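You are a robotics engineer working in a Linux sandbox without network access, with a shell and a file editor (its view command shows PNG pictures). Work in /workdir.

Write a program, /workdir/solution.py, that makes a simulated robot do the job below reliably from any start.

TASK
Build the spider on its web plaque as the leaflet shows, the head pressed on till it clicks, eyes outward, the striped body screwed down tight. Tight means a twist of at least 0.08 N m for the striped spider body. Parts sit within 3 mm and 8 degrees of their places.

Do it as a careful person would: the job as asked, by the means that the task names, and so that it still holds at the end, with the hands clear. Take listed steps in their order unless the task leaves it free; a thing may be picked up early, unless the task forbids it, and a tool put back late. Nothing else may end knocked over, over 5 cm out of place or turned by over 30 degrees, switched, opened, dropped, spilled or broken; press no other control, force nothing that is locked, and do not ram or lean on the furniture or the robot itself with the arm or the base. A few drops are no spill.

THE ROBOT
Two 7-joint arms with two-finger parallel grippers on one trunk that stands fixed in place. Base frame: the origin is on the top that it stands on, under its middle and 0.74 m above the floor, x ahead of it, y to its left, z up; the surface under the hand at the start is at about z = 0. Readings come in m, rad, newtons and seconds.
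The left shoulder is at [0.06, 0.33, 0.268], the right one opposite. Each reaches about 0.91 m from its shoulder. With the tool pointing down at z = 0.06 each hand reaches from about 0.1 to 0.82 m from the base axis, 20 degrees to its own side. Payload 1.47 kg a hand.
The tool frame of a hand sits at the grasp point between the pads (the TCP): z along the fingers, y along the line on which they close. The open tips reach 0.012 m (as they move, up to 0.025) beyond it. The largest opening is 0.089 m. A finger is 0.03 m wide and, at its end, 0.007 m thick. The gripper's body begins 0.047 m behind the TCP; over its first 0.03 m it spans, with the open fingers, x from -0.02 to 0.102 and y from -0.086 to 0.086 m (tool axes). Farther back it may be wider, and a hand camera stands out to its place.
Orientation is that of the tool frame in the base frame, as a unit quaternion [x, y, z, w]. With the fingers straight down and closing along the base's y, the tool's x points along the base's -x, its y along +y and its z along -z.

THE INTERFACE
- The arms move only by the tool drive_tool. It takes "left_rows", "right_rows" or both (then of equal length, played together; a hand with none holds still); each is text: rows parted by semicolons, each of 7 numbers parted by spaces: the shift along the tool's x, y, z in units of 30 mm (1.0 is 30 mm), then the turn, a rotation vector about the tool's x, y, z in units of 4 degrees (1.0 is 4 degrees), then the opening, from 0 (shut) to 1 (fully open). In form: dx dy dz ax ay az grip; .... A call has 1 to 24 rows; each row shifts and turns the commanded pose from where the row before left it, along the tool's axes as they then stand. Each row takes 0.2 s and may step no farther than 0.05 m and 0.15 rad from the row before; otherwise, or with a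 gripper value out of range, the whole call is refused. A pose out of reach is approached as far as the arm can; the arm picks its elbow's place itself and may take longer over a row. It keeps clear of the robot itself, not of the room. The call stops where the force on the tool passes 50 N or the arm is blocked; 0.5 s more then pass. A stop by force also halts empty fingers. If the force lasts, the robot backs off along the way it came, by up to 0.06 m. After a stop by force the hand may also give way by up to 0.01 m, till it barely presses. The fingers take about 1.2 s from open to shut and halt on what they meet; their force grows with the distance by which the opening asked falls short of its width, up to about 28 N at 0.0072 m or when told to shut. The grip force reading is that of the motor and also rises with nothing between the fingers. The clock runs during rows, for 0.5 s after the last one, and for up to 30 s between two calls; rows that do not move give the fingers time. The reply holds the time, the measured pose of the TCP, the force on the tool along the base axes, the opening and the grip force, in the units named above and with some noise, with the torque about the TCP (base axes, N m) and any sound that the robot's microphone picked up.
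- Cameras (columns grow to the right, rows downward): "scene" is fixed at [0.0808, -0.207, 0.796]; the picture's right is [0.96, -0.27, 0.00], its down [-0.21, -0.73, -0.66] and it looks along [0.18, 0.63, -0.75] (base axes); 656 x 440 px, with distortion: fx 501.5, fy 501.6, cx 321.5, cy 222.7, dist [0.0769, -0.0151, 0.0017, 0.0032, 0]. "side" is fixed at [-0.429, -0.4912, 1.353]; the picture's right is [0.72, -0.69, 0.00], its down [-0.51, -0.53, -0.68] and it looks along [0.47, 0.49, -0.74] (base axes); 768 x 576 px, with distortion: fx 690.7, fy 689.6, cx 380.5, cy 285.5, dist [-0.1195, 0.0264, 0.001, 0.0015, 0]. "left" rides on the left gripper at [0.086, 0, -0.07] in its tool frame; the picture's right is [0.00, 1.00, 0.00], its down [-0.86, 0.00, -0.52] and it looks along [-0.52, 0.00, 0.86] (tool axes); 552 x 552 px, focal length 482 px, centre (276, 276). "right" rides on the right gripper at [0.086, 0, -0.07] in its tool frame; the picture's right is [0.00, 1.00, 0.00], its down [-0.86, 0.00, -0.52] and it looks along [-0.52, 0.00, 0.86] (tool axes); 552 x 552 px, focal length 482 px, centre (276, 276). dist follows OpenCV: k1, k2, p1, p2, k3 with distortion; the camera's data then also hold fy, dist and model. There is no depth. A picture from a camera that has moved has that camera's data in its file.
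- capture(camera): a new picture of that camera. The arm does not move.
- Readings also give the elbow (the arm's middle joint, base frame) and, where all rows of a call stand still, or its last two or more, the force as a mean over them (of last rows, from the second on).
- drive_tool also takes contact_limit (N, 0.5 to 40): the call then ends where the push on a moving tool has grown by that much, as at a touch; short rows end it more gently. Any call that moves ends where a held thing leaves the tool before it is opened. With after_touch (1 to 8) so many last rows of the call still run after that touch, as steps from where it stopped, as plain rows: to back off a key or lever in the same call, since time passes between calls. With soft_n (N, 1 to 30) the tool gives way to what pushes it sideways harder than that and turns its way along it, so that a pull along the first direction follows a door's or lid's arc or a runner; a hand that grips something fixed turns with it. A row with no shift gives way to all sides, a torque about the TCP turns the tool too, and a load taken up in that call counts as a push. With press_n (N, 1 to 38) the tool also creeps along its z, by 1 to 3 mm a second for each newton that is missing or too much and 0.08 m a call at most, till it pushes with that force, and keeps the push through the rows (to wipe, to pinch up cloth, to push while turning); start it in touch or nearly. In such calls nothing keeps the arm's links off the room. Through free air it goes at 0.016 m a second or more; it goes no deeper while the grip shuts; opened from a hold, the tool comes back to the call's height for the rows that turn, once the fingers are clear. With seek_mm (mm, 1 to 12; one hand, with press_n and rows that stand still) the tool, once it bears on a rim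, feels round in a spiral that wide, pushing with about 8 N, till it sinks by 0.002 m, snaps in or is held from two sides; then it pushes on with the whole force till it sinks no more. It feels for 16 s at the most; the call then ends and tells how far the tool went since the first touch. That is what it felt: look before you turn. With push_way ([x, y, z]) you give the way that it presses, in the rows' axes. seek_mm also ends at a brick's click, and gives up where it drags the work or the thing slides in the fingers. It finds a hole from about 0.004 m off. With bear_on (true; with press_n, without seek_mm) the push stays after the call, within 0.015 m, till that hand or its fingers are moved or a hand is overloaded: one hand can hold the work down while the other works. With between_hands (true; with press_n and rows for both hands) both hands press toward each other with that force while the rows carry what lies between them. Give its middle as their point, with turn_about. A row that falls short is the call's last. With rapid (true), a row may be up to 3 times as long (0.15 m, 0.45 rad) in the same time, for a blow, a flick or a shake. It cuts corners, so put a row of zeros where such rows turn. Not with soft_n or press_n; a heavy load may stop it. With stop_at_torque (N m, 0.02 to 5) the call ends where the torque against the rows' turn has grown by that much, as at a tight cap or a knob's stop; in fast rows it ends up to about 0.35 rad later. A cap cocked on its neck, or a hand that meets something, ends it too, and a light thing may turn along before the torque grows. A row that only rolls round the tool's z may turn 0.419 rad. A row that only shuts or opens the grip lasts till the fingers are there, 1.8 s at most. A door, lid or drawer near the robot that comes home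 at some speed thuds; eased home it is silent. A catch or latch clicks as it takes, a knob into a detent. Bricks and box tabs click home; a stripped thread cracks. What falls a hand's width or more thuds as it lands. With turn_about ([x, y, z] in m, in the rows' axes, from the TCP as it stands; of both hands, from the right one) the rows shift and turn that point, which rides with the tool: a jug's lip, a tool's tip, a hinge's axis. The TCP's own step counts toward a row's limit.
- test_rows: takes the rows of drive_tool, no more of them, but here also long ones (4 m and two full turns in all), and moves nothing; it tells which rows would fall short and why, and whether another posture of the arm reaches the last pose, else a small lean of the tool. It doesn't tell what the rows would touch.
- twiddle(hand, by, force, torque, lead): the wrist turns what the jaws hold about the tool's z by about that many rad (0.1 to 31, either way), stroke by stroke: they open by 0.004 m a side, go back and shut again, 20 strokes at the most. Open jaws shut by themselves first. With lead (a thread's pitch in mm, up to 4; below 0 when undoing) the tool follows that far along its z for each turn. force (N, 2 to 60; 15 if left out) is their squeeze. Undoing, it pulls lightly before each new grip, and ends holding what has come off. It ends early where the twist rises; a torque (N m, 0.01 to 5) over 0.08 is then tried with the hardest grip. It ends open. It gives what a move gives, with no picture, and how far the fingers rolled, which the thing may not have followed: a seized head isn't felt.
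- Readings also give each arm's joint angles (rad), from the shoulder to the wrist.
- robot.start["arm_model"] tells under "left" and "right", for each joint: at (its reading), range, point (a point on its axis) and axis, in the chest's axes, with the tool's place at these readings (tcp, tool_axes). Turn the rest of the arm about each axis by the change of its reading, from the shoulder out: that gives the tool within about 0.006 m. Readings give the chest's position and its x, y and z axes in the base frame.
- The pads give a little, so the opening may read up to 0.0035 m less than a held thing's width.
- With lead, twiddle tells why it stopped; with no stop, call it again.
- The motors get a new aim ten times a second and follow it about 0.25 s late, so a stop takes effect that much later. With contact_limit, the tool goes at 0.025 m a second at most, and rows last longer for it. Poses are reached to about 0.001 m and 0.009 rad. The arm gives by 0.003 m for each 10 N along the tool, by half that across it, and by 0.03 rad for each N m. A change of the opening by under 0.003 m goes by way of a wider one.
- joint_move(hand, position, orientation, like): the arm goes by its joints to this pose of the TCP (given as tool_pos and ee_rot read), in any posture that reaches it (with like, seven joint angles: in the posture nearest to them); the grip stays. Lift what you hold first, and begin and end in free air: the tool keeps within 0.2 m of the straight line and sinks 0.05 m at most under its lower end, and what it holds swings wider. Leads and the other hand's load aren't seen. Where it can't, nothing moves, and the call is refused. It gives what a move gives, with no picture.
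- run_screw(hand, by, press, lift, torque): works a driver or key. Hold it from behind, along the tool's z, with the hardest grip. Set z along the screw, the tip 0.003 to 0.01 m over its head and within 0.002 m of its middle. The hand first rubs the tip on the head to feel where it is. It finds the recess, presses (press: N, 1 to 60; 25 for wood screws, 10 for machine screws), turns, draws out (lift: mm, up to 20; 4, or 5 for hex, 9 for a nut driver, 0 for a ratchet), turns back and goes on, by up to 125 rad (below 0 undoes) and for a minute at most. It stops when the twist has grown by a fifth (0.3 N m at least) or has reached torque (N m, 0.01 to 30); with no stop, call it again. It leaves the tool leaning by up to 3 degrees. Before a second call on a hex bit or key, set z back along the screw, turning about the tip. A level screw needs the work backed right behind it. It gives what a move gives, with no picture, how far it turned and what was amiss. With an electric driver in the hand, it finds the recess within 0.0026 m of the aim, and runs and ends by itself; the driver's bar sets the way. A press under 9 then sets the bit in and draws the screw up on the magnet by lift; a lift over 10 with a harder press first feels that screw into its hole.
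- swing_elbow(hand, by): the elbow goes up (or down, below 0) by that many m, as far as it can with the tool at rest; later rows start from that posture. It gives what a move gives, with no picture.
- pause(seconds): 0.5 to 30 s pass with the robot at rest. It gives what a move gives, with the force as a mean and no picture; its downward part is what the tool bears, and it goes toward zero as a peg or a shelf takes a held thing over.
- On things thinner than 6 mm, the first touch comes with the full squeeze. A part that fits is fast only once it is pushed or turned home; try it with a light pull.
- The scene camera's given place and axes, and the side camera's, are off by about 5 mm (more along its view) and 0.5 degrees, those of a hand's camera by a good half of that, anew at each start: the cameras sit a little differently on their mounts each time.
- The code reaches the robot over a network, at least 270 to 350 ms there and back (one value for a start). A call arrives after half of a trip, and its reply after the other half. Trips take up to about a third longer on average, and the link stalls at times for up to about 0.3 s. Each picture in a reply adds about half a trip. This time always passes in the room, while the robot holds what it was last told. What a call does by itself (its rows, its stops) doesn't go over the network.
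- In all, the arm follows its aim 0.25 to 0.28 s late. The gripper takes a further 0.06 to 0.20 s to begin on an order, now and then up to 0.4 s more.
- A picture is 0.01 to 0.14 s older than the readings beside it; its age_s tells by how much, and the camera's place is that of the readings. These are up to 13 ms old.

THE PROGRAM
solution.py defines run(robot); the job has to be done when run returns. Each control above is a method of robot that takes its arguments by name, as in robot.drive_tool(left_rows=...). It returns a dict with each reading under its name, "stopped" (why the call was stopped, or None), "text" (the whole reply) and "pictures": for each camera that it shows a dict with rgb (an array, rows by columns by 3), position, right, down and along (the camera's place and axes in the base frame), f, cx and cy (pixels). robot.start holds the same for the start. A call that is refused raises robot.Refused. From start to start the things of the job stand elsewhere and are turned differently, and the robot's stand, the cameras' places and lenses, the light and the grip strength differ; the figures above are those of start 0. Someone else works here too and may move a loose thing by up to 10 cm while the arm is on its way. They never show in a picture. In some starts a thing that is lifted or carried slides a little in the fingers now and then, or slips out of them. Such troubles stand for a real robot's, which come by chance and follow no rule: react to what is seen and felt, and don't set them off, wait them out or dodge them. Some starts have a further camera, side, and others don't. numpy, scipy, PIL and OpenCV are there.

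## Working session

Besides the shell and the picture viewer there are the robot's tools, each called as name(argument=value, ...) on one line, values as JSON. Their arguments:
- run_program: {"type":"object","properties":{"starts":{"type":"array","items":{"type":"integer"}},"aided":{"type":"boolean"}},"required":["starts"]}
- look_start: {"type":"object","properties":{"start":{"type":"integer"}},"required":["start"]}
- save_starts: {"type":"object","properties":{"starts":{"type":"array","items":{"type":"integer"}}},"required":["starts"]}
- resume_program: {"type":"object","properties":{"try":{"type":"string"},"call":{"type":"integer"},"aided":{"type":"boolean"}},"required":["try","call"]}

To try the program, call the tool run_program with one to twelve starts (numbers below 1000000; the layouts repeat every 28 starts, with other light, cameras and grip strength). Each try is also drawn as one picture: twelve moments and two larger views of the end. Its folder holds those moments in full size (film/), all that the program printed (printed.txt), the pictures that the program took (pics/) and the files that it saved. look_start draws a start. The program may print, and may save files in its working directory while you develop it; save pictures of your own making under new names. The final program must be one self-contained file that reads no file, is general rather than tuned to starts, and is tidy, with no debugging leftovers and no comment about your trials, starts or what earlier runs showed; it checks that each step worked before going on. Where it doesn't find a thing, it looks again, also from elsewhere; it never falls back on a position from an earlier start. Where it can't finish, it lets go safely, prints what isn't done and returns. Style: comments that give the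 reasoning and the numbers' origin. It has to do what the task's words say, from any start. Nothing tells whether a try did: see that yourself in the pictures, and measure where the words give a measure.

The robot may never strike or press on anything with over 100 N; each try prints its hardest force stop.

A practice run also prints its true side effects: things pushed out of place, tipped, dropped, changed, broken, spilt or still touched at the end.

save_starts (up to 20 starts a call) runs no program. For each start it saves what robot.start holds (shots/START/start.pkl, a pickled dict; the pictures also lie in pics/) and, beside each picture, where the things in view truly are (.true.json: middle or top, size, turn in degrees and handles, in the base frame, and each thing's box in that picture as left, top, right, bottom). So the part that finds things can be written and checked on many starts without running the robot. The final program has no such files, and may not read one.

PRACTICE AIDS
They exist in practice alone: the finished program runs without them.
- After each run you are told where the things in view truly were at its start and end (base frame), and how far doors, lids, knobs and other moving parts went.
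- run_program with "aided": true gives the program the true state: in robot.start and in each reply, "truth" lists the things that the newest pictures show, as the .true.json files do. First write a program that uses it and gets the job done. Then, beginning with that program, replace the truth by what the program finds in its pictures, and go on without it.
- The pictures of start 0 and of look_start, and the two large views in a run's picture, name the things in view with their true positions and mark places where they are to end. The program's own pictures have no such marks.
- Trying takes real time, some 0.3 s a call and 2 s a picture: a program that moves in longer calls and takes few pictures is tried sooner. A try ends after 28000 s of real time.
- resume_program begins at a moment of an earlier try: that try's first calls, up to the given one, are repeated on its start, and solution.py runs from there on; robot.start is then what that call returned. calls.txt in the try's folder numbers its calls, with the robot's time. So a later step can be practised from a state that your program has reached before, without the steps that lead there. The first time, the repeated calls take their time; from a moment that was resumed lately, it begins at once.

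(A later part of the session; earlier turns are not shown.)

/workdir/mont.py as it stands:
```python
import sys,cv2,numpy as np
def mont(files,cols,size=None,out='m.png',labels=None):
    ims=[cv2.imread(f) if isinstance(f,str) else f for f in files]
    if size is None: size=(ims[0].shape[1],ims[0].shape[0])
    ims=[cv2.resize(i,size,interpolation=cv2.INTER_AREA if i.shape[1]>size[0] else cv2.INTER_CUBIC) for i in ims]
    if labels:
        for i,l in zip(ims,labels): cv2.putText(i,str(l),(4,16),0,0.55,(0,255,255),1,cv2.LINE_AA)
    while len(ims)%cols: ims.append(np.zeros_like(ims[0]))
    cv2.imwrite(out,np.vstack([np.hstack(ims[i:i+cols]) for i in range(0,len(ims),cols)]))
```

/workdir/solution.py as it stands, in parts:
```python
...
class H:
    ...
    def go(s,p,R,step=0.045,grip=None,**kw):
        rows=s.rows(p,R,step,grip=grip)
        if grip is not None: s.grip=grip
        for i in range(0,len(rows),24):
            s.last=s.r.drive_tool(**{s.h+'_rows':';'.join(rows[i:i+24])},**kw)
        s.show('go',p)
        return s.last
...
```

View /workdir/pics/m0.png

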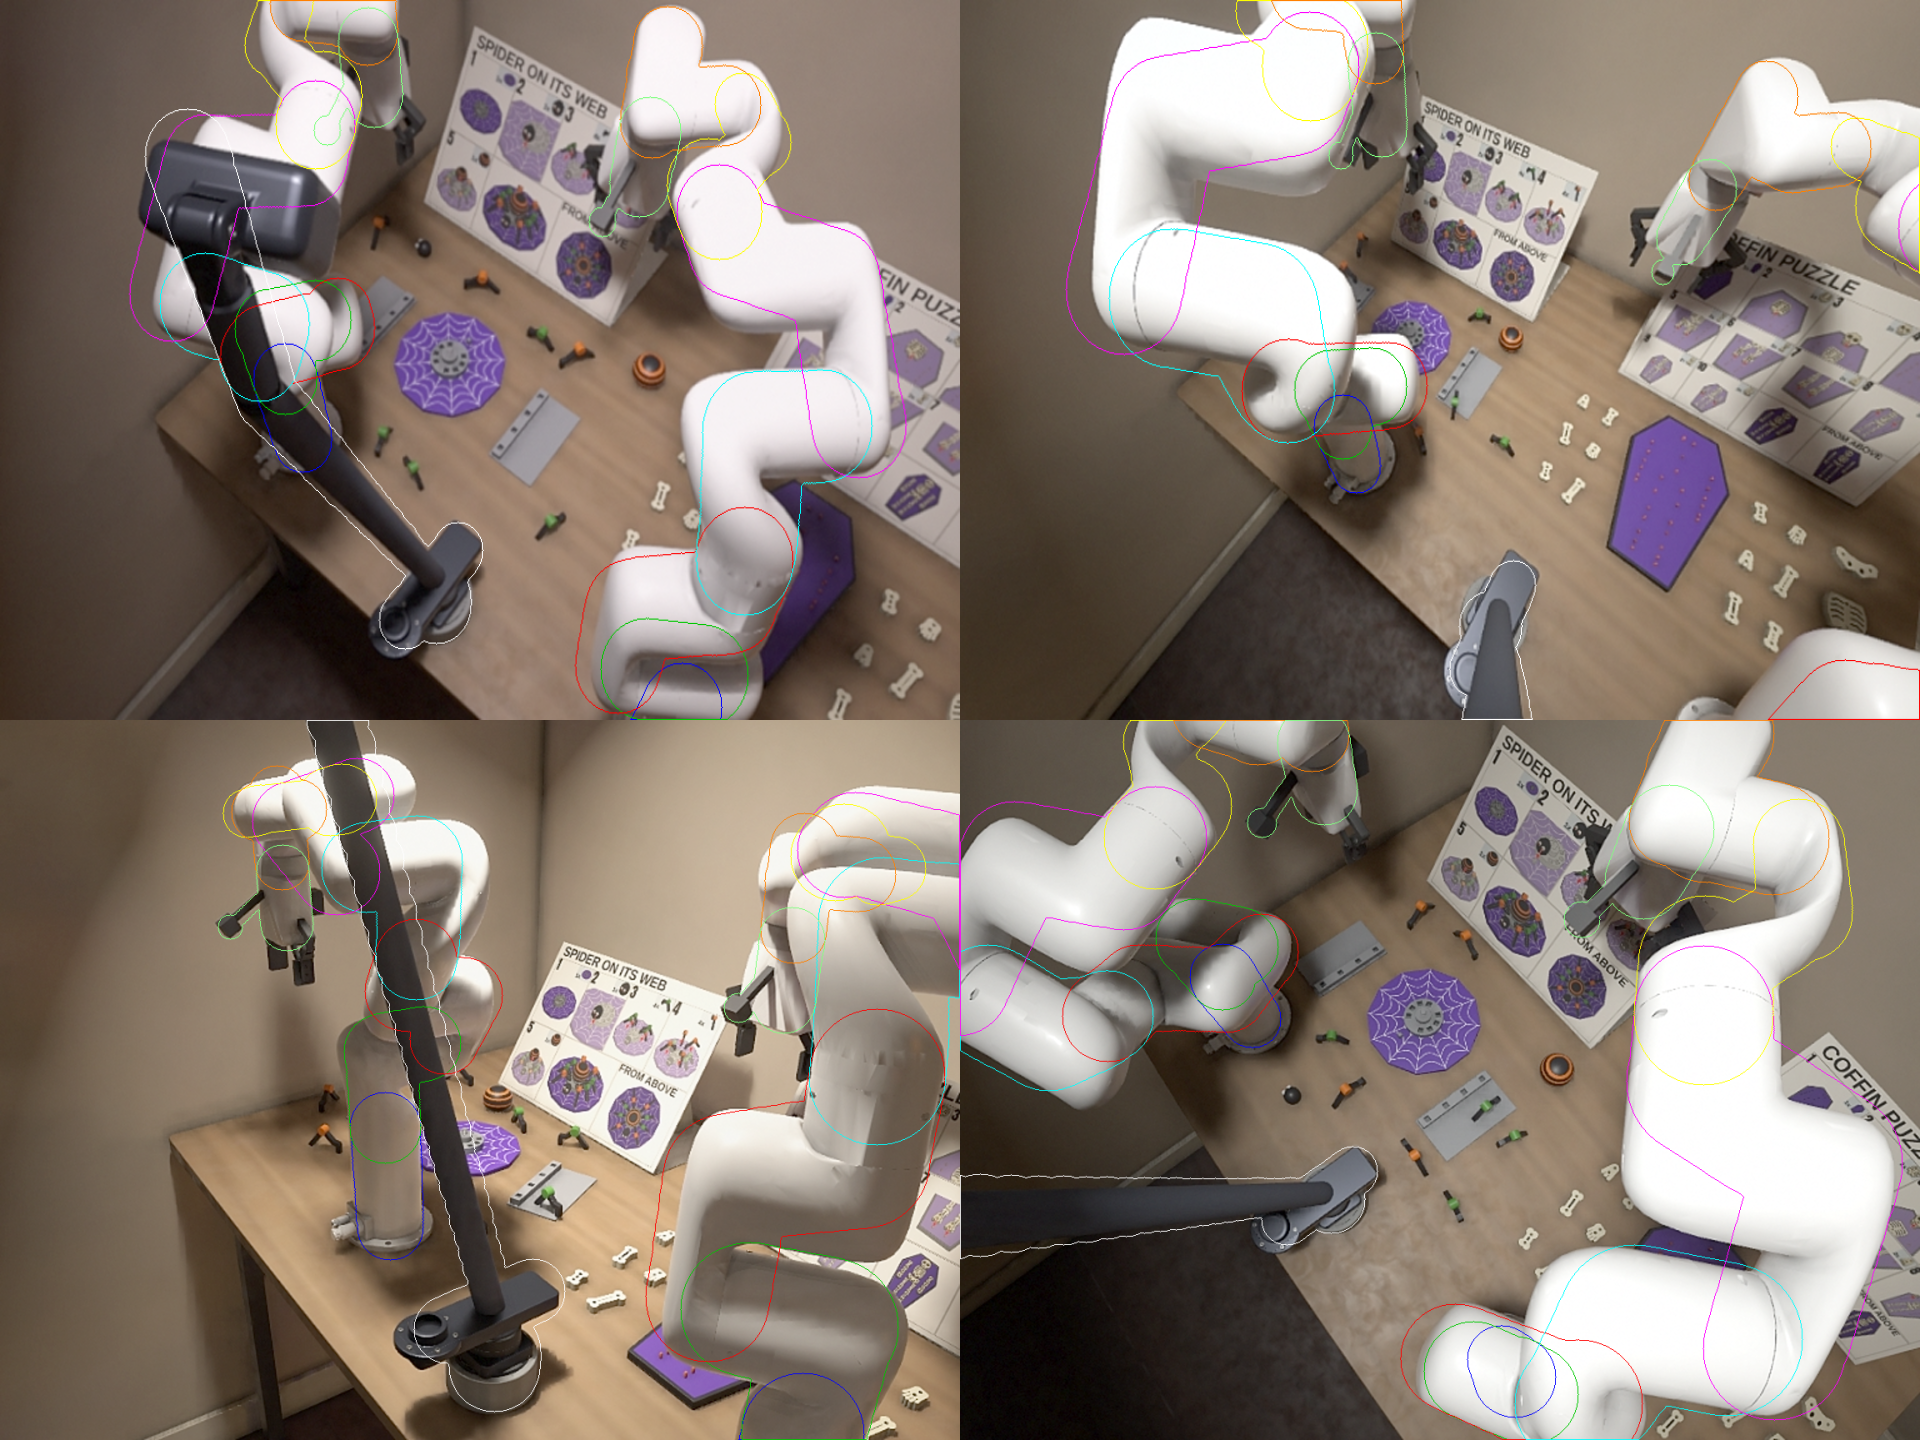

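```bash
cd /workdir; mkdir -p src; cat > src/00_head.py <<'E'
"""Build the toy spider on its web plaque.

All lengths are in metres and all angles in radians unless a name says otherwise.  A pose is a 4 x 4 matrix.
"""
import cv2
import numpy as np
from scipy import ndimage
from scipy.optimize import least_squares
from scipy.spatial.transform import Rotation

MM = 0.001
DEG = np.pi / 180


class Trouble(Exception):
    """A step did not work and could not be put right."""


def unit(v):
    v = np.asarray(v, float)
    return v / np.maximum(np.linalg.norm(v, axis=-1, keepdims=True), 1e-12)


def wrap(angle):
    return (angle + np.pi) % (2 * np.pi) - np.pi


def pose(position=(0, 0, 0), turn=(0, 0, 0)):
    """The pose with this position and this rotation vector."""
    T = np.eye(4)
    T[:3, :3] = Rotation.from_rotvec(turn).as_matrix()
    T[:3, 3] = position
    return T


def shift(x=0.0, y=0.0, z=0.0):
    return pose((x, y, z))


def spin(x=0.0, y=0.0, z=0.0):
    return pose(turn=(x, y, z))


def inverse(T):
    out = np.eye(4)
    out[:3, :3] = T[:3, :3].T
    out[:3, 3] = -T[:3, :3].T @ T[:3, 3]
    return out


def apply(T, points):
    return np.asarray(points) @ T[:3, :3].T + T[:3, 3]


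def turn_of(T):
    return Rotation.from_matrix(T[:3, :3]).as_rotvec()


def gap_between(A, B):
    """Distance and angle between two poses."""
    D = inverse(A) @ B
    return np.linalg.norm(D[:3, 3]), np.linalg.norm(turn_of(D))


def heading(T):
    return np.arctan2(T[1, 0], T[0, 0])


def lean(T):
    """Angle between a pose's z axis and the vertical."""
    return np.arccos(np.clip(T[2, 2], -1, 1))


def upright(x, y, z, yaw):
    return pose((x, y, z), (0, 0, yaw))


# Fingers straight down, the camera on the -x side and looking toward +x.
DOWN = spin(y=np.pi)
E
cat > src/10_kin.py <<'E'


# ---------------------------------------------------------------------------------------------------------------
# The arms: kinematics, shape and clearance
# ---------------------------------------------------------------------------------------------------------------

# robot.start["arm_model"] turned back to zero readings, from the shoulder: the arm then points straight up, and its
# joints turn about z and y by turns.  The left arm is the right one's mirror image, so its z joints count backward.
JOINT_POINTS = np.array([[0, 0, 0], [0, 0, 0], [0, 0, .293], [.0525, 0, .293],
                         [-.025, 0, .6355], [-.025, 0, .6355], [-.101, 0, .7325]])
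TOOL_AT_ZERO = pose((-.101, 0, .8824), (0, 0, np.pi))
JOINT_LOW = np.array([-3.054, -2.024, -3.054, -0.052, -3.054, -1.658, -3.054])
JOINT_HIGH = np.array([3.054, 2.059, 3.054, 3.159, 3.054, 3.106, 3.054])
SHOULDER = {"left": np.array([.06, .33, .268]), "right": np.array([.06, -.33, .268])}
SIDE = {"left": 1.0, "right": -1.0}

# The left arm's links at zero readings as capsules (link, end, end, radius), matched to its outline in the fixed
# cameras' pictures to about 10 mm.
LINK_CAPSULES = [
    (0, (0, 0, -.25), (0, 0, -.11), .048), (1, (0, 0, -.07), (0, 0, 0), .048), (1, (0, -.04, 0), (0, -.04, 0), .048),
    (2, (0, -.08, 0), (0, -.08, .10), .047), (2, (0, -.04, .115), (0, 0, .13), .047),
    (2, (0, 0, .17), (0, 0, .17), .046), (3, (.01, 0, .215), (.0525, -.01, .293), .047),
    (3, (.0525, .04, .293), (.0525, .04, .293), .046), (4, (.0525, .08, .293), (-.02, .075, .39), .044),
    (4, (-.025, .035, .395), (-.025, 0, .40), .044), (4, (-.025, 0, .44), (-.025, 0, .475), .042),
    (5, (-.025, 0, .505), (-.025, 0, .505), .041), (5, (-.025, .04, .54), (-.025, .065, .575), .028),
    (5, (-.025, .065, .605), (-.025, .063, .6355), .033), (6, (-.025, .035, .6355), (-.025, 0, .6355), .04),
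    (6, (-.063, 0, .648), (-.063, 0, .648), .042), (6, (-.101, 0, .625), (-.101, 0, .715), .04)]
# The mast between the arms and its foot, in the base frame, from the same pictures.
MAST_CAPSULES = [((0, 0, .02), (0, 0, .05), .052), ((-.07, 0, .095), (.055, 0, .095), .035),
                 ((0, 0, .1), (-.16, 0, .72), .024), ((-.16, -.04, .8), (-.16, .04, .8), .08)]
# The leaflet is an A3 sheet that leans back on a stand: 0.265 high, so its top is 0.134 behind its foot.
LEAFLET_HEIGHT, LEAFLET_SLOPE, LEAFLET_DEPTH = 0.265, 0.134 / 0.265, 0.20


def beads(a, b, radius, spacing=0.9):
    """A capsule as a row of spheres (x, y, z, radius)."""
    count = int(np.ceil(np.linalg.norm(np.subtract(a, b)) / (spacing * radius))) + 1
    return np.c_[np.linspace(a, b, count), np.full(count, radius)]


def fingertip(gap):
    """How far the tips reach beyond the TCP: 25 mm when nearly shut, 12 mm when open, on the links' arc."""
    return np.interp(gap, [0, .027, .045, .06, .075, .089], [.025, .025, .0238, .0215, .0178, .012])


def hand_spheres(gap):
    """The gripper at this opening as spheres in the tool frame, measured with the other hand's camera."""
    tip = fingertip(gap)
    knuckle_y = np.interp(gap, [0, .027, .089], [.042, .055, .077])
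    knuckle_z = np.interp(gap, [0, .027, .089], [-.04, -.046, -.067])
    out = [beads((0, 0, -.17), (0, 0, -.15), .04), beads((.089, 0, -.08), (.089, 0, -.08), .021),
           beads((.066, 0, -.098), (.04, 0, -.115), .012, 2), beads((-.042, 0, -.092), (-.042, 0, -.106), .023)]
    for s in (-1, 1):
        out += [beads((0, s * .016, -.13), (0, s * .016, -.13), .036), beads((0, s * .022, -.1), (0, s * .022, -.1), .033),
                beads((0, s * .028, -.068), (0, s * .028, -.068), .028),
                beads((0, s * knuckle_y, knuckle_z), (0, s * knuckle_y, knuckle_z), .012),
                beads((0, s * (gap / 2 + .008), tip - .044), (0, s * (gap / 2 + .008), tip - .044), .014)]
        for x in (-.0105, 0, .0105):
            out += [beads((x, s * (gap / 2 + .003), tip - .0045), (x, s * (gap / 2 + .003), tip - .0045), .0048),
                    beads((x * .8, s * (gap / 2 + .006), tip - .015), (x * .8, s * (gap / 2 + .006), tip - .028), .007, 2)]
    return np.vstack(out)


def about(axis, angle):
    """Rotation matrices about z (axis 2) or y (axis 1) for an array of angles."""
    i, j = (0, 1) if axis == 2 else (2, 0)
    R = np.zeros(angle.shape + (3, 3))
    R[..., axis, axis] = 1
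    R[..., i, i] = R[..., j, j] = np.cos(angle)
    R[..., j, i] = np.sin(angle)
    R[..., i, j] = -R[..., j, i]
    return R


class Chain:
    """Kinematics of one arm, for many postures at once."""

    def __init__(self, hand):
        self.shoulder = SHOULDER[hand]
        self.signs = np.array([-SIDE[hand], 1] * 3 + [-SIDE[hand]])
        rows = [np.c_[beads(a, b, r), np.full(len(beads(a, b, r)), k)] for k, a, b, r in LINK_CAPSULES]
        self.links = np.vstack(rows) * [1, SIDE[hand], 1, 1, 1]

    def frames(self, q):
        """Rotation and shift of links 0 to 7 away from their places at zero readings."""
        q = np.atleast_2d(q) * self.signs
        R, t = [np.tile(np.eye(3), (len(q), 1, 1))], [np.tile(self.shoulder, (len(q), 1))]
        for i, point in enumerate(JOINT_POINTS):
            R.append(R[-1] @ about(1 if i % 2 else 2, q[:, i]))
            t.append(t[-1] + (R[-2] - R[-1]) @ point)
        return np.stack(R, 1), np.stack(t, 1)

    def tool(self, q):
        R, t = self.frames(q)
        T = np.eye(4)
        T[:3, :3], T[:3, 3] = R[0, 7], t[0, 7]
        return T @ TOOL_AT_ZERO

    def spheres(self, q, in_hand):
        """Centres, radii and link numbers of the arm's spheres and of those given in the tool frame."""
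        R, t = self.frames(q)
        table = np.vstack([self.links, np.c_[apply(TOOL_AT_ZERO, in_hand[:, :3]), in_hand[:, 3], np.full(len(in_hand), 7)]])
        link = table[:, 4].astype(int)
        centres = [table[link == k, :3] @ R[:, k].transpose(0, 2, 1) + t[:, k, None] for k in range(8)]
        return np.concatenate(centres, 1), table[:, 3], link

    def postures(self, T, rolls=None):
        """All postures that reach T, for a list of angles of joint 7.

        Joint 7 fixes the wrist's centre and joint 6's axis.  The wrist's distance from the shoulder gives the elbow's
        bend.  The forearm lies on a cone round that line and is square to joint 6's axis: two ways at most.  The
        shoulder has two ways to hold each of them.
        """
        rolls = np.arange(-3.0, 3.01, 0.04) if rolls is None else np.atleast_1d(rolls)
        R7 = T[:3, :3] @ TOOL_AT_ZERO[:3, :3].T
        R6 = R7 @ about(2, -rolls * self.signs[6])
        flange = T[:3, 3] + R7 @ (JOINT_POINTS[6] - TOOL_AT_ZERO[:3, 3])
        wrist = flange + R6 @ (JOINT_POINTS[5] - JOINT_POINTS[6]) - self.shoulder
        upper, fore = JOINT_POINTS[3], JOINT_POINTS[4] - JOINT_POINTS[3]
        a, b = np.linalg.norm(upper), np.linalg.norm(fore)
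        bend = (np.sum(wrist ** 2, 1) - a * a - b * b) / (2 * a * b)
        q4 = np.arccos(np.clip(bend, -1, 1)) + np.arctan2(upper[0], upper[2]) - np.arctan2(fore[0], fore[2])
        R34 = about(1, q4)
        line = unit(np.einsum("nji,j->ni", R34, upper) + fore)          # shoulder to wrist, in link 4's axes
        u, axis6 = unit(wrist), R6[:, :, 1]
        along = np.sum(axis6 * u, 1)
        e1 = unit(axis6 - along[:, None] * u)
        e2 = np.cross(u, e1)
        c = -line[:, 2] * along / np.maximum(np.abs(line[:, 0]) * np.sqrt(np.maximum(1 - along ** 2, 0)), 1e-9)
        valid = (np.abs(bend) <= 1) & (np.abs(c) <= 1)
        out = []
        for way in (-1, 1):
            side = c[:, None] * e1 + way * np.sqrt(np.maximum(1 - c * c, 0))[:, None] * e2
            z4 = line[:, 2:] * u + np.abs(line[:, :1]) * side
            x4 = unit((u - line[:, 2:] * z4) * np.sign(line[:, :1]))
            R4 = np.stack([x4, np.cross(z4, x4), z4], 2)
            W, S = R4.transpose(0, 2, 1) @ R6, R4 @ R34.transpose(0, 2, 1)
            q5, q6 = np.arctan2(-W[:, 0, 1], W[:, 1, 1]), np.arctan2(-W[:, 2, 0], W[:, 2, 2])
            for s in (-1, 1):
                q = np.c_[np.arctan2(s * S[:, 1, 2], s * S[:, 0, 2]), s * np.arccos(np.clip(S[:, 2, 2], -1, 1)),
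                          np.arctan2(s * S[:, 2, 1], -s * S[:, 2, 0]), q4, q5, q6, rolls * self.signs[6]]
                out.append((q * self.signs)[valid])
        q = np.vstack(out)
        return q[joint_room(q) > 0]

    def follow(self, q, T, steps=4):
        """The postures on the way from q to the pose T by least joint motion, as the robot's own rows go."""
        q, way = np.array(q, float), []
        start = self.tool(q)
        D = inverse(start) @ T
        for k in range(1, steps + 1):
            aim = start @ pose(D[:3, 3] * k / steps, turn_of(D) * k / steps)
            for _ in range(3):
                R, t = self.frames(q)
                now = self.tool(q)
                axes = np.array([R[0, i][:, 1 if i % 2 else 2] for i in range(7)]) * self.signs[:, None]
                points = np.einsum("nij,nj->ni", R[0, :7], JOINT_POINTS) + t[0, :7]
                J = np.c_[np.cross(axes, now[:3, 3] - points), 0.3 * axes].T
                error = np.r_[aim[:3, 3] - now[:3, 3], 0.3 * turn_of(aim @ inverse(now))]
                q = q + J.T @ np.linalg.solve(J @ J.T + 1e-5 * np.eye(6), error)
            way.append(q)
        return np.array(way) if gap_between(self.tool(q), T)[0] < MM else None


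def joint_room(q):
    """How far each posture's tightest joint is from its end."""
    q = np.atleast_2d(q)
    return np.minimum(q - JOINT_LOW, JOINT_HIGH - q).min(1)


def nearest(centres, radii, others, other_radii):
    """Least distance between two sets of spheres, for each posture."""
    square = (np.sum(centres ** 2, -1)[..., None] + np.sum(others ** 2, -1)[..., None, :]
              - 2 * centres @ np.swapaxes(others, -1, -2))
    return (np.sqrt(np.maximum(square, 0)) - radii[:, None] - np.asarray(other_radii)).min((1, 2))


class Room:
    """What an arm has to keep clear of.  The numbers start out cautious and are replaced by what is seen."""

    def __init__(self):
        self.wall = np.inf            # y of the wall at the table's left end
        self.front = 0.70             # x of the wall behind the leaflets
        self.leaflets = []            # (x of the foot, least y, greatest y)
        self.things = np.zeros((0, 4))
        self.mast = np.vstack([beads(a, b, r) for a, b, r in MAST_CAPSULES])

    def distance(self, centres, radii, floor=0.0):
        """Least distance of the spheres from the walls, the leaflets and a level floor, for each posture."""
        x, y, z = centres[..., 0], centres[..., 1], centres[..., 2]
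        d = np.minimum(np.minimum(self.wall - y, self.front - x), z - floor)
        for foot, low, high in self.leaflets:
            ahead = np.maximum((foot + LEAFLET_SLOPE * z - x) / np.hypot(1, LEAFLET_SLOPE), z - LEAFLET_HEIGHT)
            beside = np.maximum(low - y, y - high)
            d = np.minimum(d, np.where((ahead > 0) & (beside > 0), np.hypot(ahead, beside), np.maximum(ahead, beside)))
        return (d - radii).min(-1)
E
cat > dev/build.py <<'E'
import sys,glob
def build(extra=(),out='solution.py',upto='99'):
    fs=[f for f in sorted(glob.glob('/workdir/src/*.py')) if f.split('/')[-1][:2]<=upto]
    open(out,'w').write(''.join(open(f).read() for f in fs+list(extra)))
if __name__=='__main__':
    a=sys.argv[1:]; upto='99'
    if a and a[0].isdigit(): upto=a.pop(0)
    build(a,'/workdir/solution.py',upto); build([],'/workdir/dev/S.py')
E
python3 dev/build.py; cat > dev/t1.py <<'E'
import sys;sys.path[:0]=['.','dev']
from S import *; import pickle,time
np.set_printoptions(precision=3,suppress=True,linewidth=150)
for s in (0,8):
  d=pickle.load(open(f'shots/{s}/start.pkl','rb'))
  for h in ('left','right'):
    c=Chain(h);q=np.array(d[h+'_joint angles']);T=c.tool(q);print(T[:3,3],d[h+'_tool_pos'],gap_between(T,shift(*T[:3,3])@DOWN))
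    t=time.time();Q=c.postures(T);print(len(Q),time.time()-t,max(gap_between(c.tool(x),T) for x in Q)); print(c.postures(T,q[6]),q)
    t=time.time();print(c.follow(q,T@shift(z=.1))[-1],time.time()-t)
    t=time.time();C,r,l=c.spheres(Q,hand_spheres(.03));print(C.shape,time.time()-t,np.bincount(l))
E
python3 dev/t1.py
```

```text
[0.408 0.494 0.264] [0.4083, 0.4939, 0.2642] (np.float64(0.0), np.float64(0.0012776337539972223))
187 0.0028052330017089844 (np.float64(4.965068306494546e-16), np.float64(5.163877756591154e-16))
[[-0.88  -0.333  0.389  2.246  0.133  1.208  2.585]
 [ 2.262  0.333 -2.753  2.246  0.133  1.208  2.585]] [-0.88  -0.333  0.389  2.246  0.133  1.208  2.585]
[-0.882 -0.218  0.431  2.446  0.116  0.898  2.61 ] 0.014603376388549805
(187, 81, 3) 0.004694700241088867 [ 5  4  8  5  9  7  7 36]
[0.389 0.042 0.307] [0.3893, 0.0415, 0.3066] (np.float64(0.0), np.float64(0.0004778287108913316))
135 0.0020248889923095703 (np.float64(1.1698777571738764e-15), np.float64(2.299917642253984e-15))
[[ 0.763  0.058  0.086  1.747 -0.005  1.337 -2.292]] [ 0.763  0.058  0.086  1.747 -0.005  1.337 -2.292]
[ 0.764  0.109  0.086  1.974 -0.011  1.059 -2.288] 0.014351129531860352
(135, 81, 3) 0.003702878952026367 [ 5  4  8  5  9  7  7 36]
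[0.069 0.731 0.341] [0.0686, 0.7304, 0.3404] (np.float64(0.0), np.float64(0.0028622692143084453))
166 0.001463174819946289 (np.float64(5.689893001203927e-16), np.float64(1.4123679968027054e-15))
[[-1.504 -0.265 -0.038  1.993 -0.01   1.412  1.6  ]] [-1.504 -0.265 -0.038  1.993 -0.01   1.412  1.6  ]
[-1.505 -0.238 -0.04   2.254 -0.01   1.124  1.6  ] 0.008584737777709961
(166, 81, 3) 0.0027163028717041016 [ 5  4  8  5  9  7  7 36]
[0.463 0.017 0.258] [0.4625, 0.0166, 0.2577] (np.float64(0.0), np.float64(0.0006265195873693072))
120 0.0012478828430175781 (np.float64(6.92995431943898e-16), np.float64(1.2629425746372256e-15))
[[-2.61  -0.192 -2.945  1.723 -0.04   1.23  -2.403]
 [ 0.532  0.192  0.197  1.723 -0.04   1.23  -2.403]] [ 0.532  0.192  0.197  1.723 -0.04   1.23  -2.403]
[ 0.536  0.278  0.19   1.903 -0.064  0.965 -2.387] 0.008520841598510742
(120, 81, 3) 0.0021767616271972656 [ 5  4  8  5  9  7  7 36]
```

```bash
cd /workdir; cat > dev/t2.py <<'E'
import sys;sys.path[:0]=['.','dev']
from S import *; import pickle,time
from mont import *
np.set_printoptions(precision=2,suppress=True,linewidth=150)
def camT(p):
    T=np.eye(4);T[:3,:3]=np.c_[p['right'],p['down'],p['along']];T[:3,3]=p['position'];return T
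def toolT(d,h):
    T=np.eye(4);T[:3,:3]=Rotation.from_quat(d[h+'_ee_rot']).as_matrix();T[:3,3]=d[h+'_tool_pos'];return T
N=np.eye(4);a=np.arctan2(.517,.856);N[:3,:3]=np.c_[[0,1,0],[-np.cos(a),0,-np.sin(a)],[-np.sin(a),0,np.cos(a)]];N[:3,3]=[.086,0,-.07]
for s in range(8):
  d=pickle.load(open(f'shots/{s}/start.pkl','rb'))
  p=d['pictures']['left'];D=inverse(N)@inverse(toolT(d,'left'))@camT(p);print(s,D[:3,3]*1000,turn_of(D)/DEG,p['f'],p['cx'],'dist' in p)
log=pickle.load(open('runs/006_start0/log.pkl','rb'))
for c,r,p in log:
  D=inverse(N)@inverse(toolT(r,c))@camT(p);print(c,D[:3,3]*1000,turn_of(D)/DEG)
mont([f'shots/{s}/pics/000_left.png' for s in range(28)],7,(280,280),'pics/m0.png',range(28))
E
python3 dev/t2.py
```

```text
0 [ 0.7  -0.05  0.09] [0.   0.03 0.09] 482.0 276.0 False
1 [-0.7   0.43  0.26] [-0.02  0.01 -0.  ] 482.0 276.0 False
2 [0.2  0.03 0.14] [-0.01 -0.09  0.06] 482.0 276.0 False
3 [ 0.8  -0.6  -0.36] [-0.05  0.04  0.06] 482.0 276.0 False
4 [ 0.2  -1.04 -0.4 ] [-0.06 -0.03  0.07] 482.0 276.0 False
5 [-0.5   0.15  0.33] [-0.04 -0.03  0.12] 482.0 276.0 False
6 [-0.4   0.27 -0.07] [0.   0.04 0.07] 482.0 276.0 False
7 [0.8  0.17 0.1 ] [ 0.07 -0.05  0.05] 482.0 276.0 False
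right [ 1.07  1.35 -1.04] [-0.08 -0.13 -0.03]
right [ 1.17  1.45 -1.05] [-0.08 -0.12 -0.03]
right [ 1.17  1.35 -1.04] [-0.08 -0.12 -0.03]
right [ 1.17  1.35 -1.04] [-0.08 -0.12 -0.03]
right [ 1.17  1.35 -1.04] [-0.08 -0.12 -0.03]
right [ 1.17  1.45 -1.05] [-0.08 -0.13 -0.03]
right [ 1.17  1.35 -1.04] [-0.07 -0.12 -0.03]
right [ 1.17  1.35 -1.04] [-0.08 -0.12 -0.03]
right [ 0.77  1.14 -0.68] [-0.12 -0.11 -0.11]
```

View /workdir/pics/m0.png

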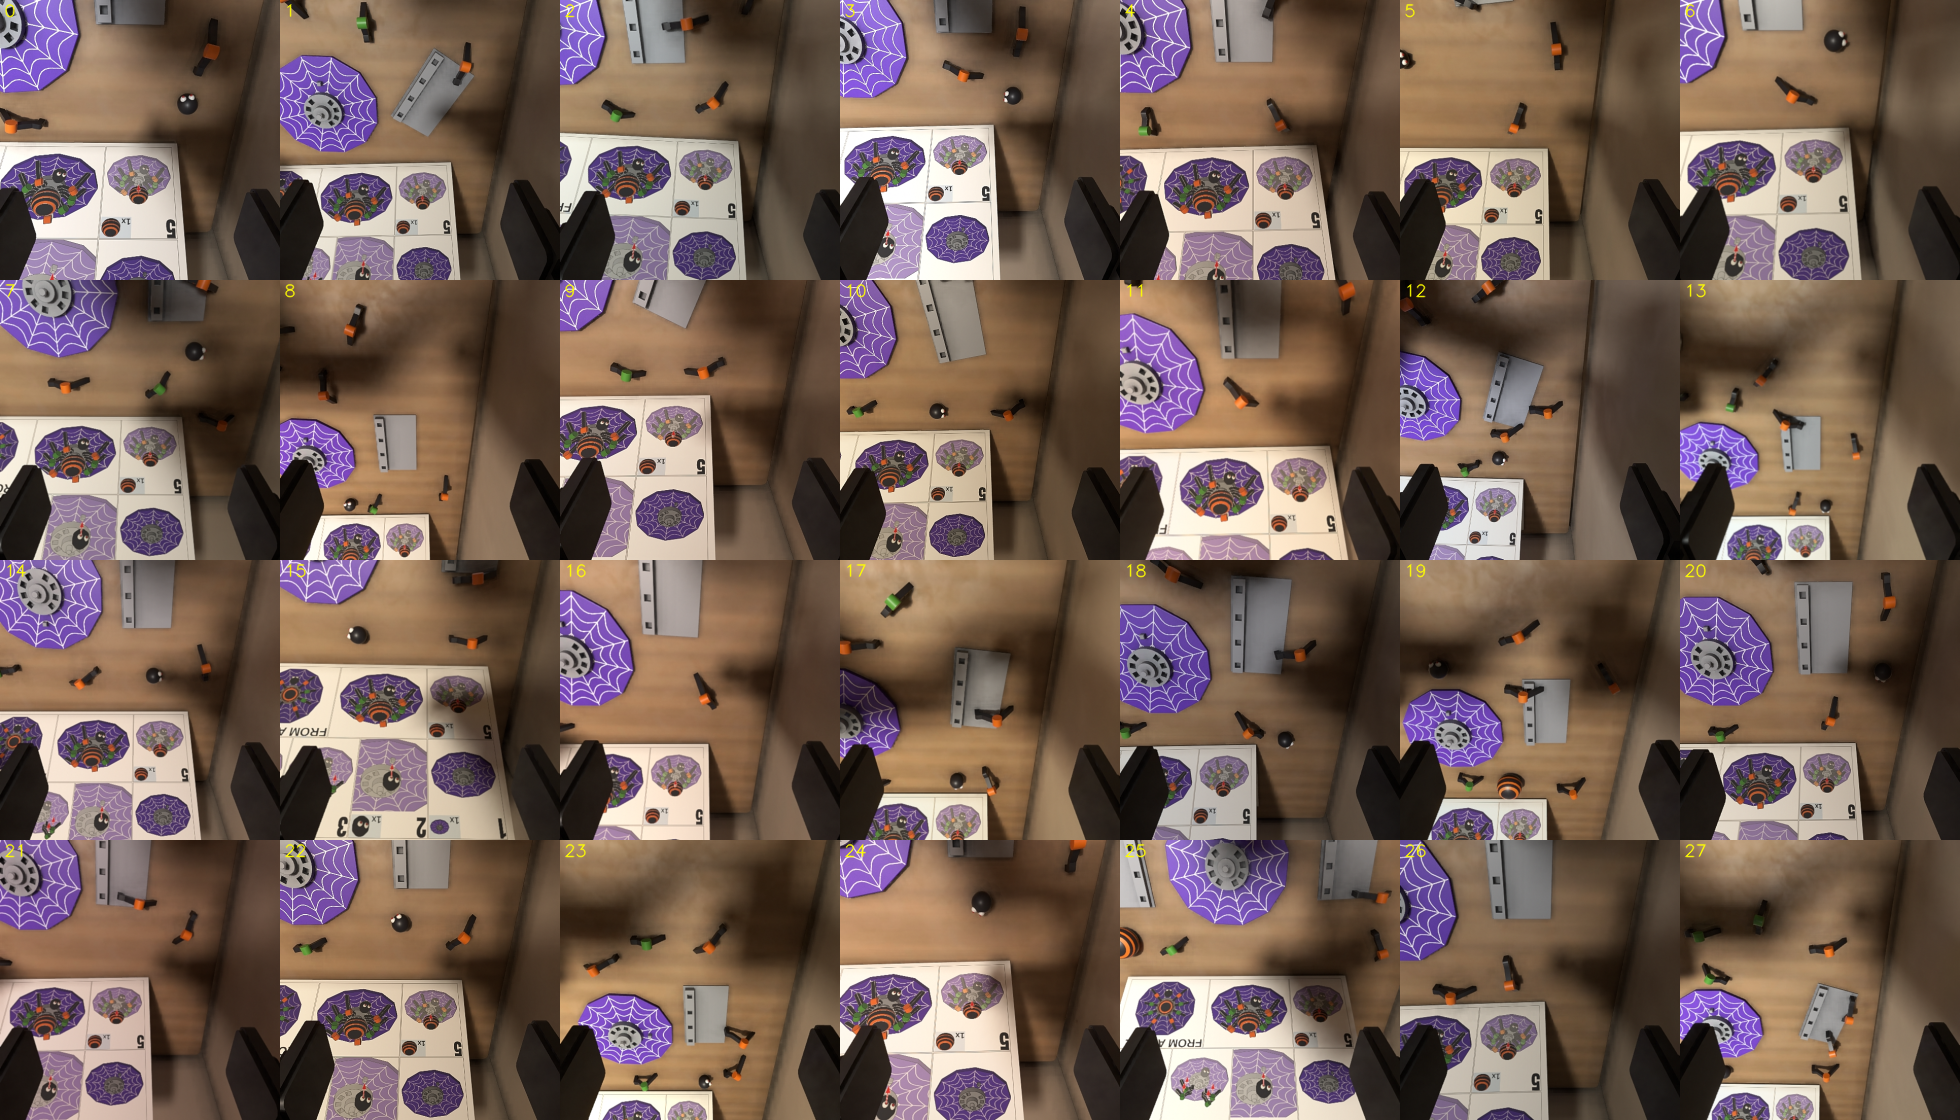

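```bash
cd /workdir; cat > src/20_arm.py <<'E'


# ---------------------------------------------------------------------------------------------------------------
# Moving an arm
# ---------------------------------------------------------------------------------------------------------------

FULL_GAP = 0.089
ROW_SHIFT, ROW_TURN = 0.03, 4 * DEG
# The hand camera as given: it looks 31 degrees off the fingers.  Its x is the picture's right, its z the view.
CAMERA_MOUNT = shift(0.086, 0, -0.07) @ spin(y=-np.arctan2(0.517, 0.856)) @ spin(z=np.pi / 2)


class Arm:
    """One arm: plans its way round the room by joint moves, and makes short straight moves by rows."""

    def __init__(self, robot, hand, room):
        self.robot, self.hand, self.room = robot, hand, room
        self.chain = Chain(hand)
        self.other = None                 # the other Arm
        self.reading = robot.start
        self.aim = self.tool              # rows go on from the commanded pose, which may be some mm off the measured
        self.opening = 1.0
        self.load = np.zeros((0, 4))      # what it holds, as spheres in the tool frame
        self.random = np.random.default_rng(0)

    def read(self, name):
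        return self.reading[f"{self.hand}_{name}"]

    @property
    def q(self):
        return np.array(self.read("joint angles"))

    @property
    def tool(self):
        return pose(self.read("tool_pos"), Rotation.from_quat(self.read("ee_rot")).as_rotvec())

    @property
    def gap(self):
        return self.read("finger_gap")

    @property
    def force(self):
        return np.array(self.read("force"))

    def slack(self, q, gap=None, margin=10 * MM, things=None, load=None, floor=0.0):
        """For each posture, how much clearance is left over; below zero it comes too near to something.

        The hand needs `margin`.  The links need 15 mm from the room, as their shapes are only known to about 10 mm.
        """
        q = np.atleast_2d(q)
        if len(q) > 300:
            return np.concatenate([self.slack(q[i:i + 300], gap, margin, things, load, floor)
                                   for i in range(0, len(q), 300)])
        things = self.room.things if things is None else things
        in_hand = np.vstack([hand_spheres(self.gap if gap is None else gap), self.load if load is None else load])
        centres, radii, link = self.chain.spheres(q, in_hand)

        def of(*links):
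            chosen = np.isin(link, links)
            return centres[:, chosen], radii[chosen]

        theirs, their_radii, _ = self.other.chain.spheres(self.other.q, hand_spheres(self.other.gap))
        robot = np.vstack([self.room.mast, np.c_[theirs[0], their_radii]])
        left = [self.room.distance(*of(7), floor) - margin, self.room.distance(*of(6), 0.07) - max(margin, 8 * MM),
                self.room.distance(*of(2, 3, 4, 5), 0.07) - 15 * MM,
                nearest(*of(2, 3, 4, 5, 6, 7), robot[:, :3], robot[:, 3]) - 15 * MM,
                nearest(*of(4, 5, 6, 7), *of(0, 1)) - 12 * MM, nearest(*of(5, 6, 7), *of(2)) - 12 * MM,
                nearest(*of(7), *of(3, 4)) - 12 * MM, 0.3 * (joint_room(q) - 0.03)]
        if len(things):
            left.append(nearest(*of(7), things[:, :3], things[:, 3]) - margin)
        return np.min(left, 0)

    def _clear(self, a, b, ends, **how):
        """Whether the straight way in joint space is clear.  Near the way's two ends the hand may be closer to things."""
        way = np.linspace(a, b, int(np.abs(b - a).max() / 0.025) + 2)
        need = np.zeros(len(way))
        for end, spare in ends:
            need = np.minimum(need, spare + 0.03 * np.abs(way - end).max(1))
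        coarse = slice(None, None, 6)
        return np.all(self.slack(way[coarse], **how) >= need[coarse]) and np.all(self.slack(way, **how) >= need)

    def route(self, goal, **how):
        """Postures to pass on the way to the goal (two trees grown toward each other), or None."""
        start = self.q
        ends = [(q, min(self.slack(q, **how)[0], 0) - MM) for q in (start, goal)]
        if self._clear(start, goal, ends, **how):
            return [goal]
        trees = [[[start]], [[goal]]]
        for attempt in range(500):
            here, there = trees[attempt % 2], trees[1 - attempt % 2]
            spread = 0.25 + attempt / 200
            sample = start + (goal - start) * self.random.random() + self.random.normal(0, spread, 7)
            if attempt < 8:               # rising from either end is the likeliest way out
                raised = self.chain.follow(here[0][0], shift(z=0.05 + 0.02 * attempt) @ self.chain.tool(here[0][0]))
                sample = sample if raised is None else raised[-1]
            branch = min(here, key=lambda b: np.linalg.norm(b[-1] - sample))
            step = sample - branch[-1]
            new = branch[-1] + step * min(1, 0.9 / np.linalg.norm(step))
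            if self.slack(new, **how)[0] < 0 or not self._clear(branch[-1], new, ends, **how):
                continue
            here.append(branch + [new])
            for twig in sorted(there, key=lambda b: np.linalg.norm(b[-1] - new))[:2]:
                if self._clear(new, twig[-1], ends, **how):
                    way = here[-1] + twig[::-1]
                    return self._shortened(way if attempt % 2 == 0 else way[::-1], ends, **how)
        return None

    def _shortened(self, way, ends, **how):
        out, i = [], 0
        while i < len(way) - 1:
            i = next(j for j in range(len(way) - 1, i, -1) if j == i + 1 or self._clear(way[i], way[j], ends, **how))
            out.append(way[i])
        return out

    def _pieces(self, a, b):
        """Cut a stretch up till joint_move takes it: the tool may stray 0.2 m from the line and sink 0.05 m."""
        at = np.array([self.chain.tool(q)[:3, 3] for q in np.linspace(a, b, 9)])
        stray = np.linalg.norm(at - np.linspace(at[0], at[-1], 9), axis=1).max()
        if stray < 0.12 and at[:, 2].min() > min(at[0, 2], at[-1, 2]) - 0.03:
            return [b]
        return self._pieces(a, (a + b) / 2) + self._pieces((a + b) / 2, b)

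    def travel(self, goal, floor=0.012):
        """Go to a posture by joint moves.  False if there is no clear way or the robot refuses it."""
        way = self.route(goal, margin=15 * MM, floor=floor)
        if way is None:
            return False
        for a, b in zip([self.q] + way, way):
            for q in self._pieces(a, b):
                T = self.chain.tool(q)
                try:
                    self._note(self.robot.joint_move(hand=self.hand, position=T[:3, 3].tolist(), like=q.tolist(),
                                                     orientation=Rotation.from_matrix(T[:3, :3]).as_quat().tolist()), T)
                except self.robot.Refused as refusal:
                    log("refused", refusal, q.round(2), self.slack(q))
                    return False
                if self.reading["stopped"] or gap_between(self.tool, T)[0] > 0.01:
                    log("travel stopped", self.reading["stopped"], gap_between(self.tool, T))
                    return False
                if np.abs(self.q - q).max() > 0.1:
                    log("other posture", self.q, q.round(2))
        return True

    def effort(self, q):
        """Cost of going to each posture: far, cramped and low-elbowed ones cost more."""
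        q = np.atleast_2d(q)
        travel = np.linalg.norm((q - self.q) * [1, 1, .7, 1, .7, .7, .25], axis=1)
        return travel + 4 * np.maximum(0.3 - joint_room(q), 0) + 0.5 * np.abs(q[:, 4]) + 0.3 * np.abs(q[:, 2])

    def options(self, T, count=3, **how):
        """The best few clear postures at T, unlike each other, with their costs."""
        q = self.chain.postures(T)
        if not len(q):
            return []
        slack = self.slack(q, **how)
        cost = self.effort(q) + 60 * np.maximum(0.015 - slack, 0)
        out = []
        for i in np.argsort(cost):
            if slack[i] >= 0 and len(out) < count and all(np.abs(q[i] - other).max() > 0.4 for _, other in out):
                out.append((cost[i], q[i]))
        return out

    def go(self, poses, floor=0.012):
        """Go to whichever of these poses is easiest; each comes with a cost of its own.  Returns it, or None."""
        found = [(cost + extra, q, T) for extra, T in poses for cost, q in self.options(T, floor=floor)]
        for _, q, T in sorted(found, key=lambda f: f[0])[:5]:
            if self.travel(q, floor):
                return T
        return None

    def _note(self, reply, aim=None):
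        self.reading = reply
        self.aim = self.tool if aim is None or reply["stopped"] else aim
        return reply

    def rows(self, T, step=0.03, turn=0.12):
        D = inverse(self.aim) @ T
        count = int(max(np.linalg.norm(D[:3, 3]) / step, np.linalg.norm(turn_of(D)) / turn, 0.01) - 1e-6) + 1
        count = min(count, 22)
        part = turn_of(D) / count
        return [np.r_[spin(*(part * k))[:3, :3].T @ D[:3, 3] / count / ROW_SHIFT, part / ROW_TURN, self.opening]
                for k in range(count)]

    def _text(self, rows):
        return {f"{self.hand}_rows": "; ".join(" ".join(f"{v:.5f}" for v in row) for row in rows)}

    def drive(self, rows, aim=None, **how):
        return self._note(self.robot.drive_tool(**self._text(rows), **how), aim)

    def still(self, count=1):
        return [np.r_[np.zeros(6), self.opening]] * count

    def move(self, T, step=0.03, **how):
        """Straight to T.  True if nothing stopped it."""
        return not self.drive(self.rows(T, step), T, **how)["stopped"]

    def reaches(self, T):
        return "fall short" not in self.robot.test_rows(**self._text(self.rows(T)))["text"]

    def settle(self, T, within=0.35 * MM, tries=5):
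        """Bring the measured pose onto T.  The joints move in steps of 0.1 degrees, so it can take a few nudges."""
        for attempt in range(tries):
            error = T @ inverse(self.tool)
            miss = T[:3, 3] - self.tool[:3, 3]
            if np.linalg.norm(miss * [1, 1, 0.4]) < within and np.linalg.norm(turn_of(error)) < 0.5 * DEG:
                return True
            gain = 1.0 if attempt == 0 else 0.7
            aim = spin(*(gain * turn_of(error))) @ self.aim
            aim[:3, 3] = self.aim[:3, 3] + gain * miss
            self.move(aim)
        return False

    def grip(self, gap):
        self.opening = float(np.clip(gap / FULL_GAP, 0, 1))
        return self.drive(self.still(), self.aim)

    def rest(self, seconds=0.5):
        return self._note(self.robot.pause(seconds=seconds), self.aim)
E
cat >> src/00_head.py <<'E'


def log(*words):
    print(*words)
E
cat > dev/e_geo.py <<'E'

import pickle
def look_pose(target,dist,yaw,tilt):
    """camera looks at target from dist, `tilt` off the vertical, toward heading yaw"""
    C=shift(*target)@spin(z=yaw)@spin(y=-tilt)@DOWN@spin(z=np.pi/2)@shift(z=-dist)
    return C@inverse(CAMERA_MOUNT)
def setup(robot,wall,leaf):
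    room=Room(); room.wall=wall; room.leaflets=[(leaf,-1,1)]
    L,R=Arm(robot,'left',room),Arm(robot,'right',room); L.other,R.other=R,L
    return room,L,R
def run(robot):
    np.set_printoptions(precision=4,suppress=True,linewidth=160)
    room,L,R=setup(robot,0.645,0.52)
    room.things=np.array([t['centre']+[.035] for t in robot.start['truth'] if 'spider l' in t['name'] and 'leaf' not in t['name'] or 'body' in t['name'] or 'head' in t['name'] or 'plaque' in t['name']]+[[.131,.432,.021,.035]])
    print(R.go([(0,shift(.3,-.33,.33)@DOWN)]) is not None)
    data=[]
    def shot(tag,target,dist,yaw,tilt):
        T=L.go([(abs(d)/20,look_pose(target,dist,(yaw+d)*DEG,tilt*DEG)) for d in (0,-15,15)])
        if T is None: print('no',tag,yaw,tilt); return
        L.rest()
        p=robot.capture(camera='left')['pictures']['left']; data.append((tag,{k:v for k,v in L.reading.items() if k!='pictures'},p))
        print(tag,yaw,tilt,L.q,gap_between(L.tool,T),L.reading['time'])
    P=[.353,.33,.012]
    for yaw,tilt,d in [(0,0,.2),(0,31,.2),(-60,31,.19),(-90,0,.2),(-120,45,.19),(-180,31,.2),(-180,5,.2),(-240,45,.19),(-270,31,.2),(-270,0,.26),(-300,50,.19),(-90,65,.19)]: shot('plaque',P,d,yaw,tilt)
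    for tag,P,y0 in [('long',[.482,.324,.021],-105),('short',[.356,.052,.019],77)]:
        for yaw,tilt in [(90,0),(90,35),(90,62),(45,45),(135,45),(0,31),(180,31),(0,55),(180,55),(-90,40)]: shot(tag,P,.155,y0+yaw,tilt)
    for yaw,tilt in [(0,0),(0,31),(0,60),(60,60),(100,62),(100,31),(150,45)]: shot('head',[.458,.562,.014],.155,yaw,tilt)
    for yaw,tilt in [(0,0),(0,31),(-60,62),(-110,62),(-110,31),(40,55)]: shot('body',[.459,.098,.021],.17,yaw,tilt)
    pickle.dump(data,open('data.pkl','wb'))
E
python3 dev/build.py dev/e_geo.py
```

```text
(no output)
```

run_program(starts=[0], aided=true)

```text
start 0: the program ran to its end; ended at 255 s after 139 calls; force stops 0; side effects: none; picture: runs/007_start0/film.png
truly, at the start (base frame, m): web plaque middle [0.353, 0.33, 0.02], turned -86.0 degrees; long spider leg middle [0.482, 0.324, 0.021], turned -105.0 degrees; long spider leg middle [0.386, 0.577, 0.021], turned 167.0 degrees; long spider leg middle [0.295, 0.582, 0.021], turned -111.0 degrees; short spider leg middle [0.356, 0.052, 0.019], turned 77.0 degrees; short spider leg middle [0.216, 0.235, 0.019], turned 92.0 degrees; short spider leg middle [0.174, 0.352, 0.019], turned -37.0 degrees; short spider leg middle [0.363, 0.158, 0.023], turned 113.0 degrees; spider head middle [0.458, 0.562, 0.014], turned -79.0 degrees; striped spider body middle [0.459, 0.098, 0.021], turned 93.0 degrees; long leg holder middle [0.29, 0.484, 0.007], turned 90.0 degrees; spider leaflet middle [0.621, 0.343, 0.133], turned -90.0 degrees; flat skeleton foot middle [0.41, -0.07, 0.006], turned -93.0 degrees; shin bone middle [0.33, -0.07, 0.006], turned -76.0 degrees; short leg holder middle [0.32, 0.165, 0.007], turned -90.0 degrees; upper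 arm bone middle [0.41, -0.125, 0.006], turned -97.0 degrees
truly, at the end (base frame, m): web plaque middle [0.353, 0.33, 0.02], turned -86.0 degrees; long spider leg middle [0.482, 0.324, 0.021], turned -105.0 degrees; long spider leg middle [0.386, 0.577, 0.021], turned 167.0 degrees; long spider leg middle [0.131, 0.432, 0.021], turned 14.0 degrees; long spider leg middle [0.295, 0.582, 0.021], turned -111.0 degrees; short spider leg middle [0.356, 0.052, 0.019], turned 77.0 degrees; short spider leg middle [0.216, 0.235, 0.019], turned 92.0 degrees; short spider leg middle [0.174, 0.352, 0.019], turned -37.0 degrees; short spider leg middle [0.363, 0.158, 0.023], turned 113.0 degrees; spider head middle [0.458, 0.562, 0.014], turned -79.0 degrees; striped spider body middle [0.459, 0.098, 0.021], turned 93.0 degrees; flat skeleton foot middle [0.41, -0.07, 0.006], turned -93.0 degrees; short leg holder middle [0.32, 0.165, 0.007], turned -90.0 degrees; shin bone middle [0.33, -0.07, 0.006], turned -76.0 degrees; upper arm bone middle [0.41, -0.125, 0.006], turned -97.0 degrees; flat skeleton hand middle [0.33, -0.125, 0.006], turned -96.0 degrees
 np.float64(0.0033812731890079067)) 149.3
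other posture [ 0.529  0.031  0.211  2.482 -0.007  0.625 -1.054] [ 0.29  0.04  0.45  2.48 -0.02  0.63 -1.04]
short 77 31 [ 0.529  0.031  0.211  2.482 -0.007  0.625 -1.052] (np.float64(0.000550894001904877), np.float64(0.002599394249213107)) 154.8
short 257 31 [ 0.606  0.054  0.162  2.452 -0.019  0.641  2.124] (np.float64(0.0006691265078696102), np.float64(0.00289296620992573)) 161.5
short 77 55 [ 0.82   0.257  0.129  2.173 -0.405  1.037 -0.581] (np.float64(0.0005548930229185363), np.float64(0.004730344924433838)) 167.7
short 257 55 [ 0.585  0.054 -0.037  2.485  0.681  0.698  1.082] (np.float64(0.00019992552809855623), np.float64(0.004209327916413897)) 174.1
other posture [ 0.712 -0.026  0.068  2.59  -0.185  0.457 -2.426] [ 0.52 -0.03  0.26  2.59 -0.17  0.45 -2.44]
short -13 40 [ 0.712 -0.026  0.068  2.59  -0.185  0.457 -2.426] (np.float64(0.0006690133820799408), np.float64(0.004294023129210592)) 182.8
no head 0 0
no head 0 31
other posture [ 1.339 -0.236 -1.857  2.728  0.466 -0.161  2.34 ] [ 1.33 -0.21 -1.95  2.75  0.   -0.15  2.72]
head 0 60 [ 1.34  -0.234 -1.859  2.728  0.464 -0.161  2.34 ] (np.float64(0.0005728869062854317), np.float64(0.0054963668032656085)) 192.0
head 60 60 [ 0.995  0.435 -1.316  2.595 -0.096  0.173 -1.983] (np.float64(0.0005135572464381683), np.float64(0.0023740206252170527)) 201.9
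head 100 62 [ 0.916  0.555 -1.192  2.388 -0.056  0.508 -1.559] (np.float64(0.00019113186271542686), np.float64(0.0025287248166919385)) 205.6
head 100 31 [ 0.332  0.337 -0.883  2.239  0.398  0.726 -2.222] (np.float64(0.00023457520469885023), np.float64(0.004369745913149988)) 211.1
head 150 45 [ 0.314  0.361 -0.761  2.178  0.031  0.784 -1.232] (np.float64(0.00032082770768632814), np.float64(0.004512562879168833)) 215.4
no body 0 0
body 0 31 [ 0.684  0.166 -0.159  2.255  0.044  0.724 -2.646] (np.float64(0.0005672094707102396), np.float64(0.0028425341454656307)) 223.0
body -60 62 [ 0.358  0.26  -0.297  2.389 -1.861 -0.534 -2.115] (np.float64(0.0006868692771397225), np.float64(0.0015684069000539895)) 233.9
body -110 62 [ 0.314  0.581 -0.302  1.897 -2.222 -0.951 -2.258] (np.float64(0.00046598085762164016), np.float64(0.0031652321595331124)) 237.6
body -110 31 [ 0.41   0.166  0.115  2.253 -0.031  0.723  1.768] (np.float64(0.00044694654698615086), np.float64(0.0023246256247888373)) 247.9
body 40 55 [ 0.438  0.157  0.3    2.328 -0.714  0.737 -1.157] (np.float64(0.000467631638839718), np.float64(0.004697050175052199)) 254.4
```

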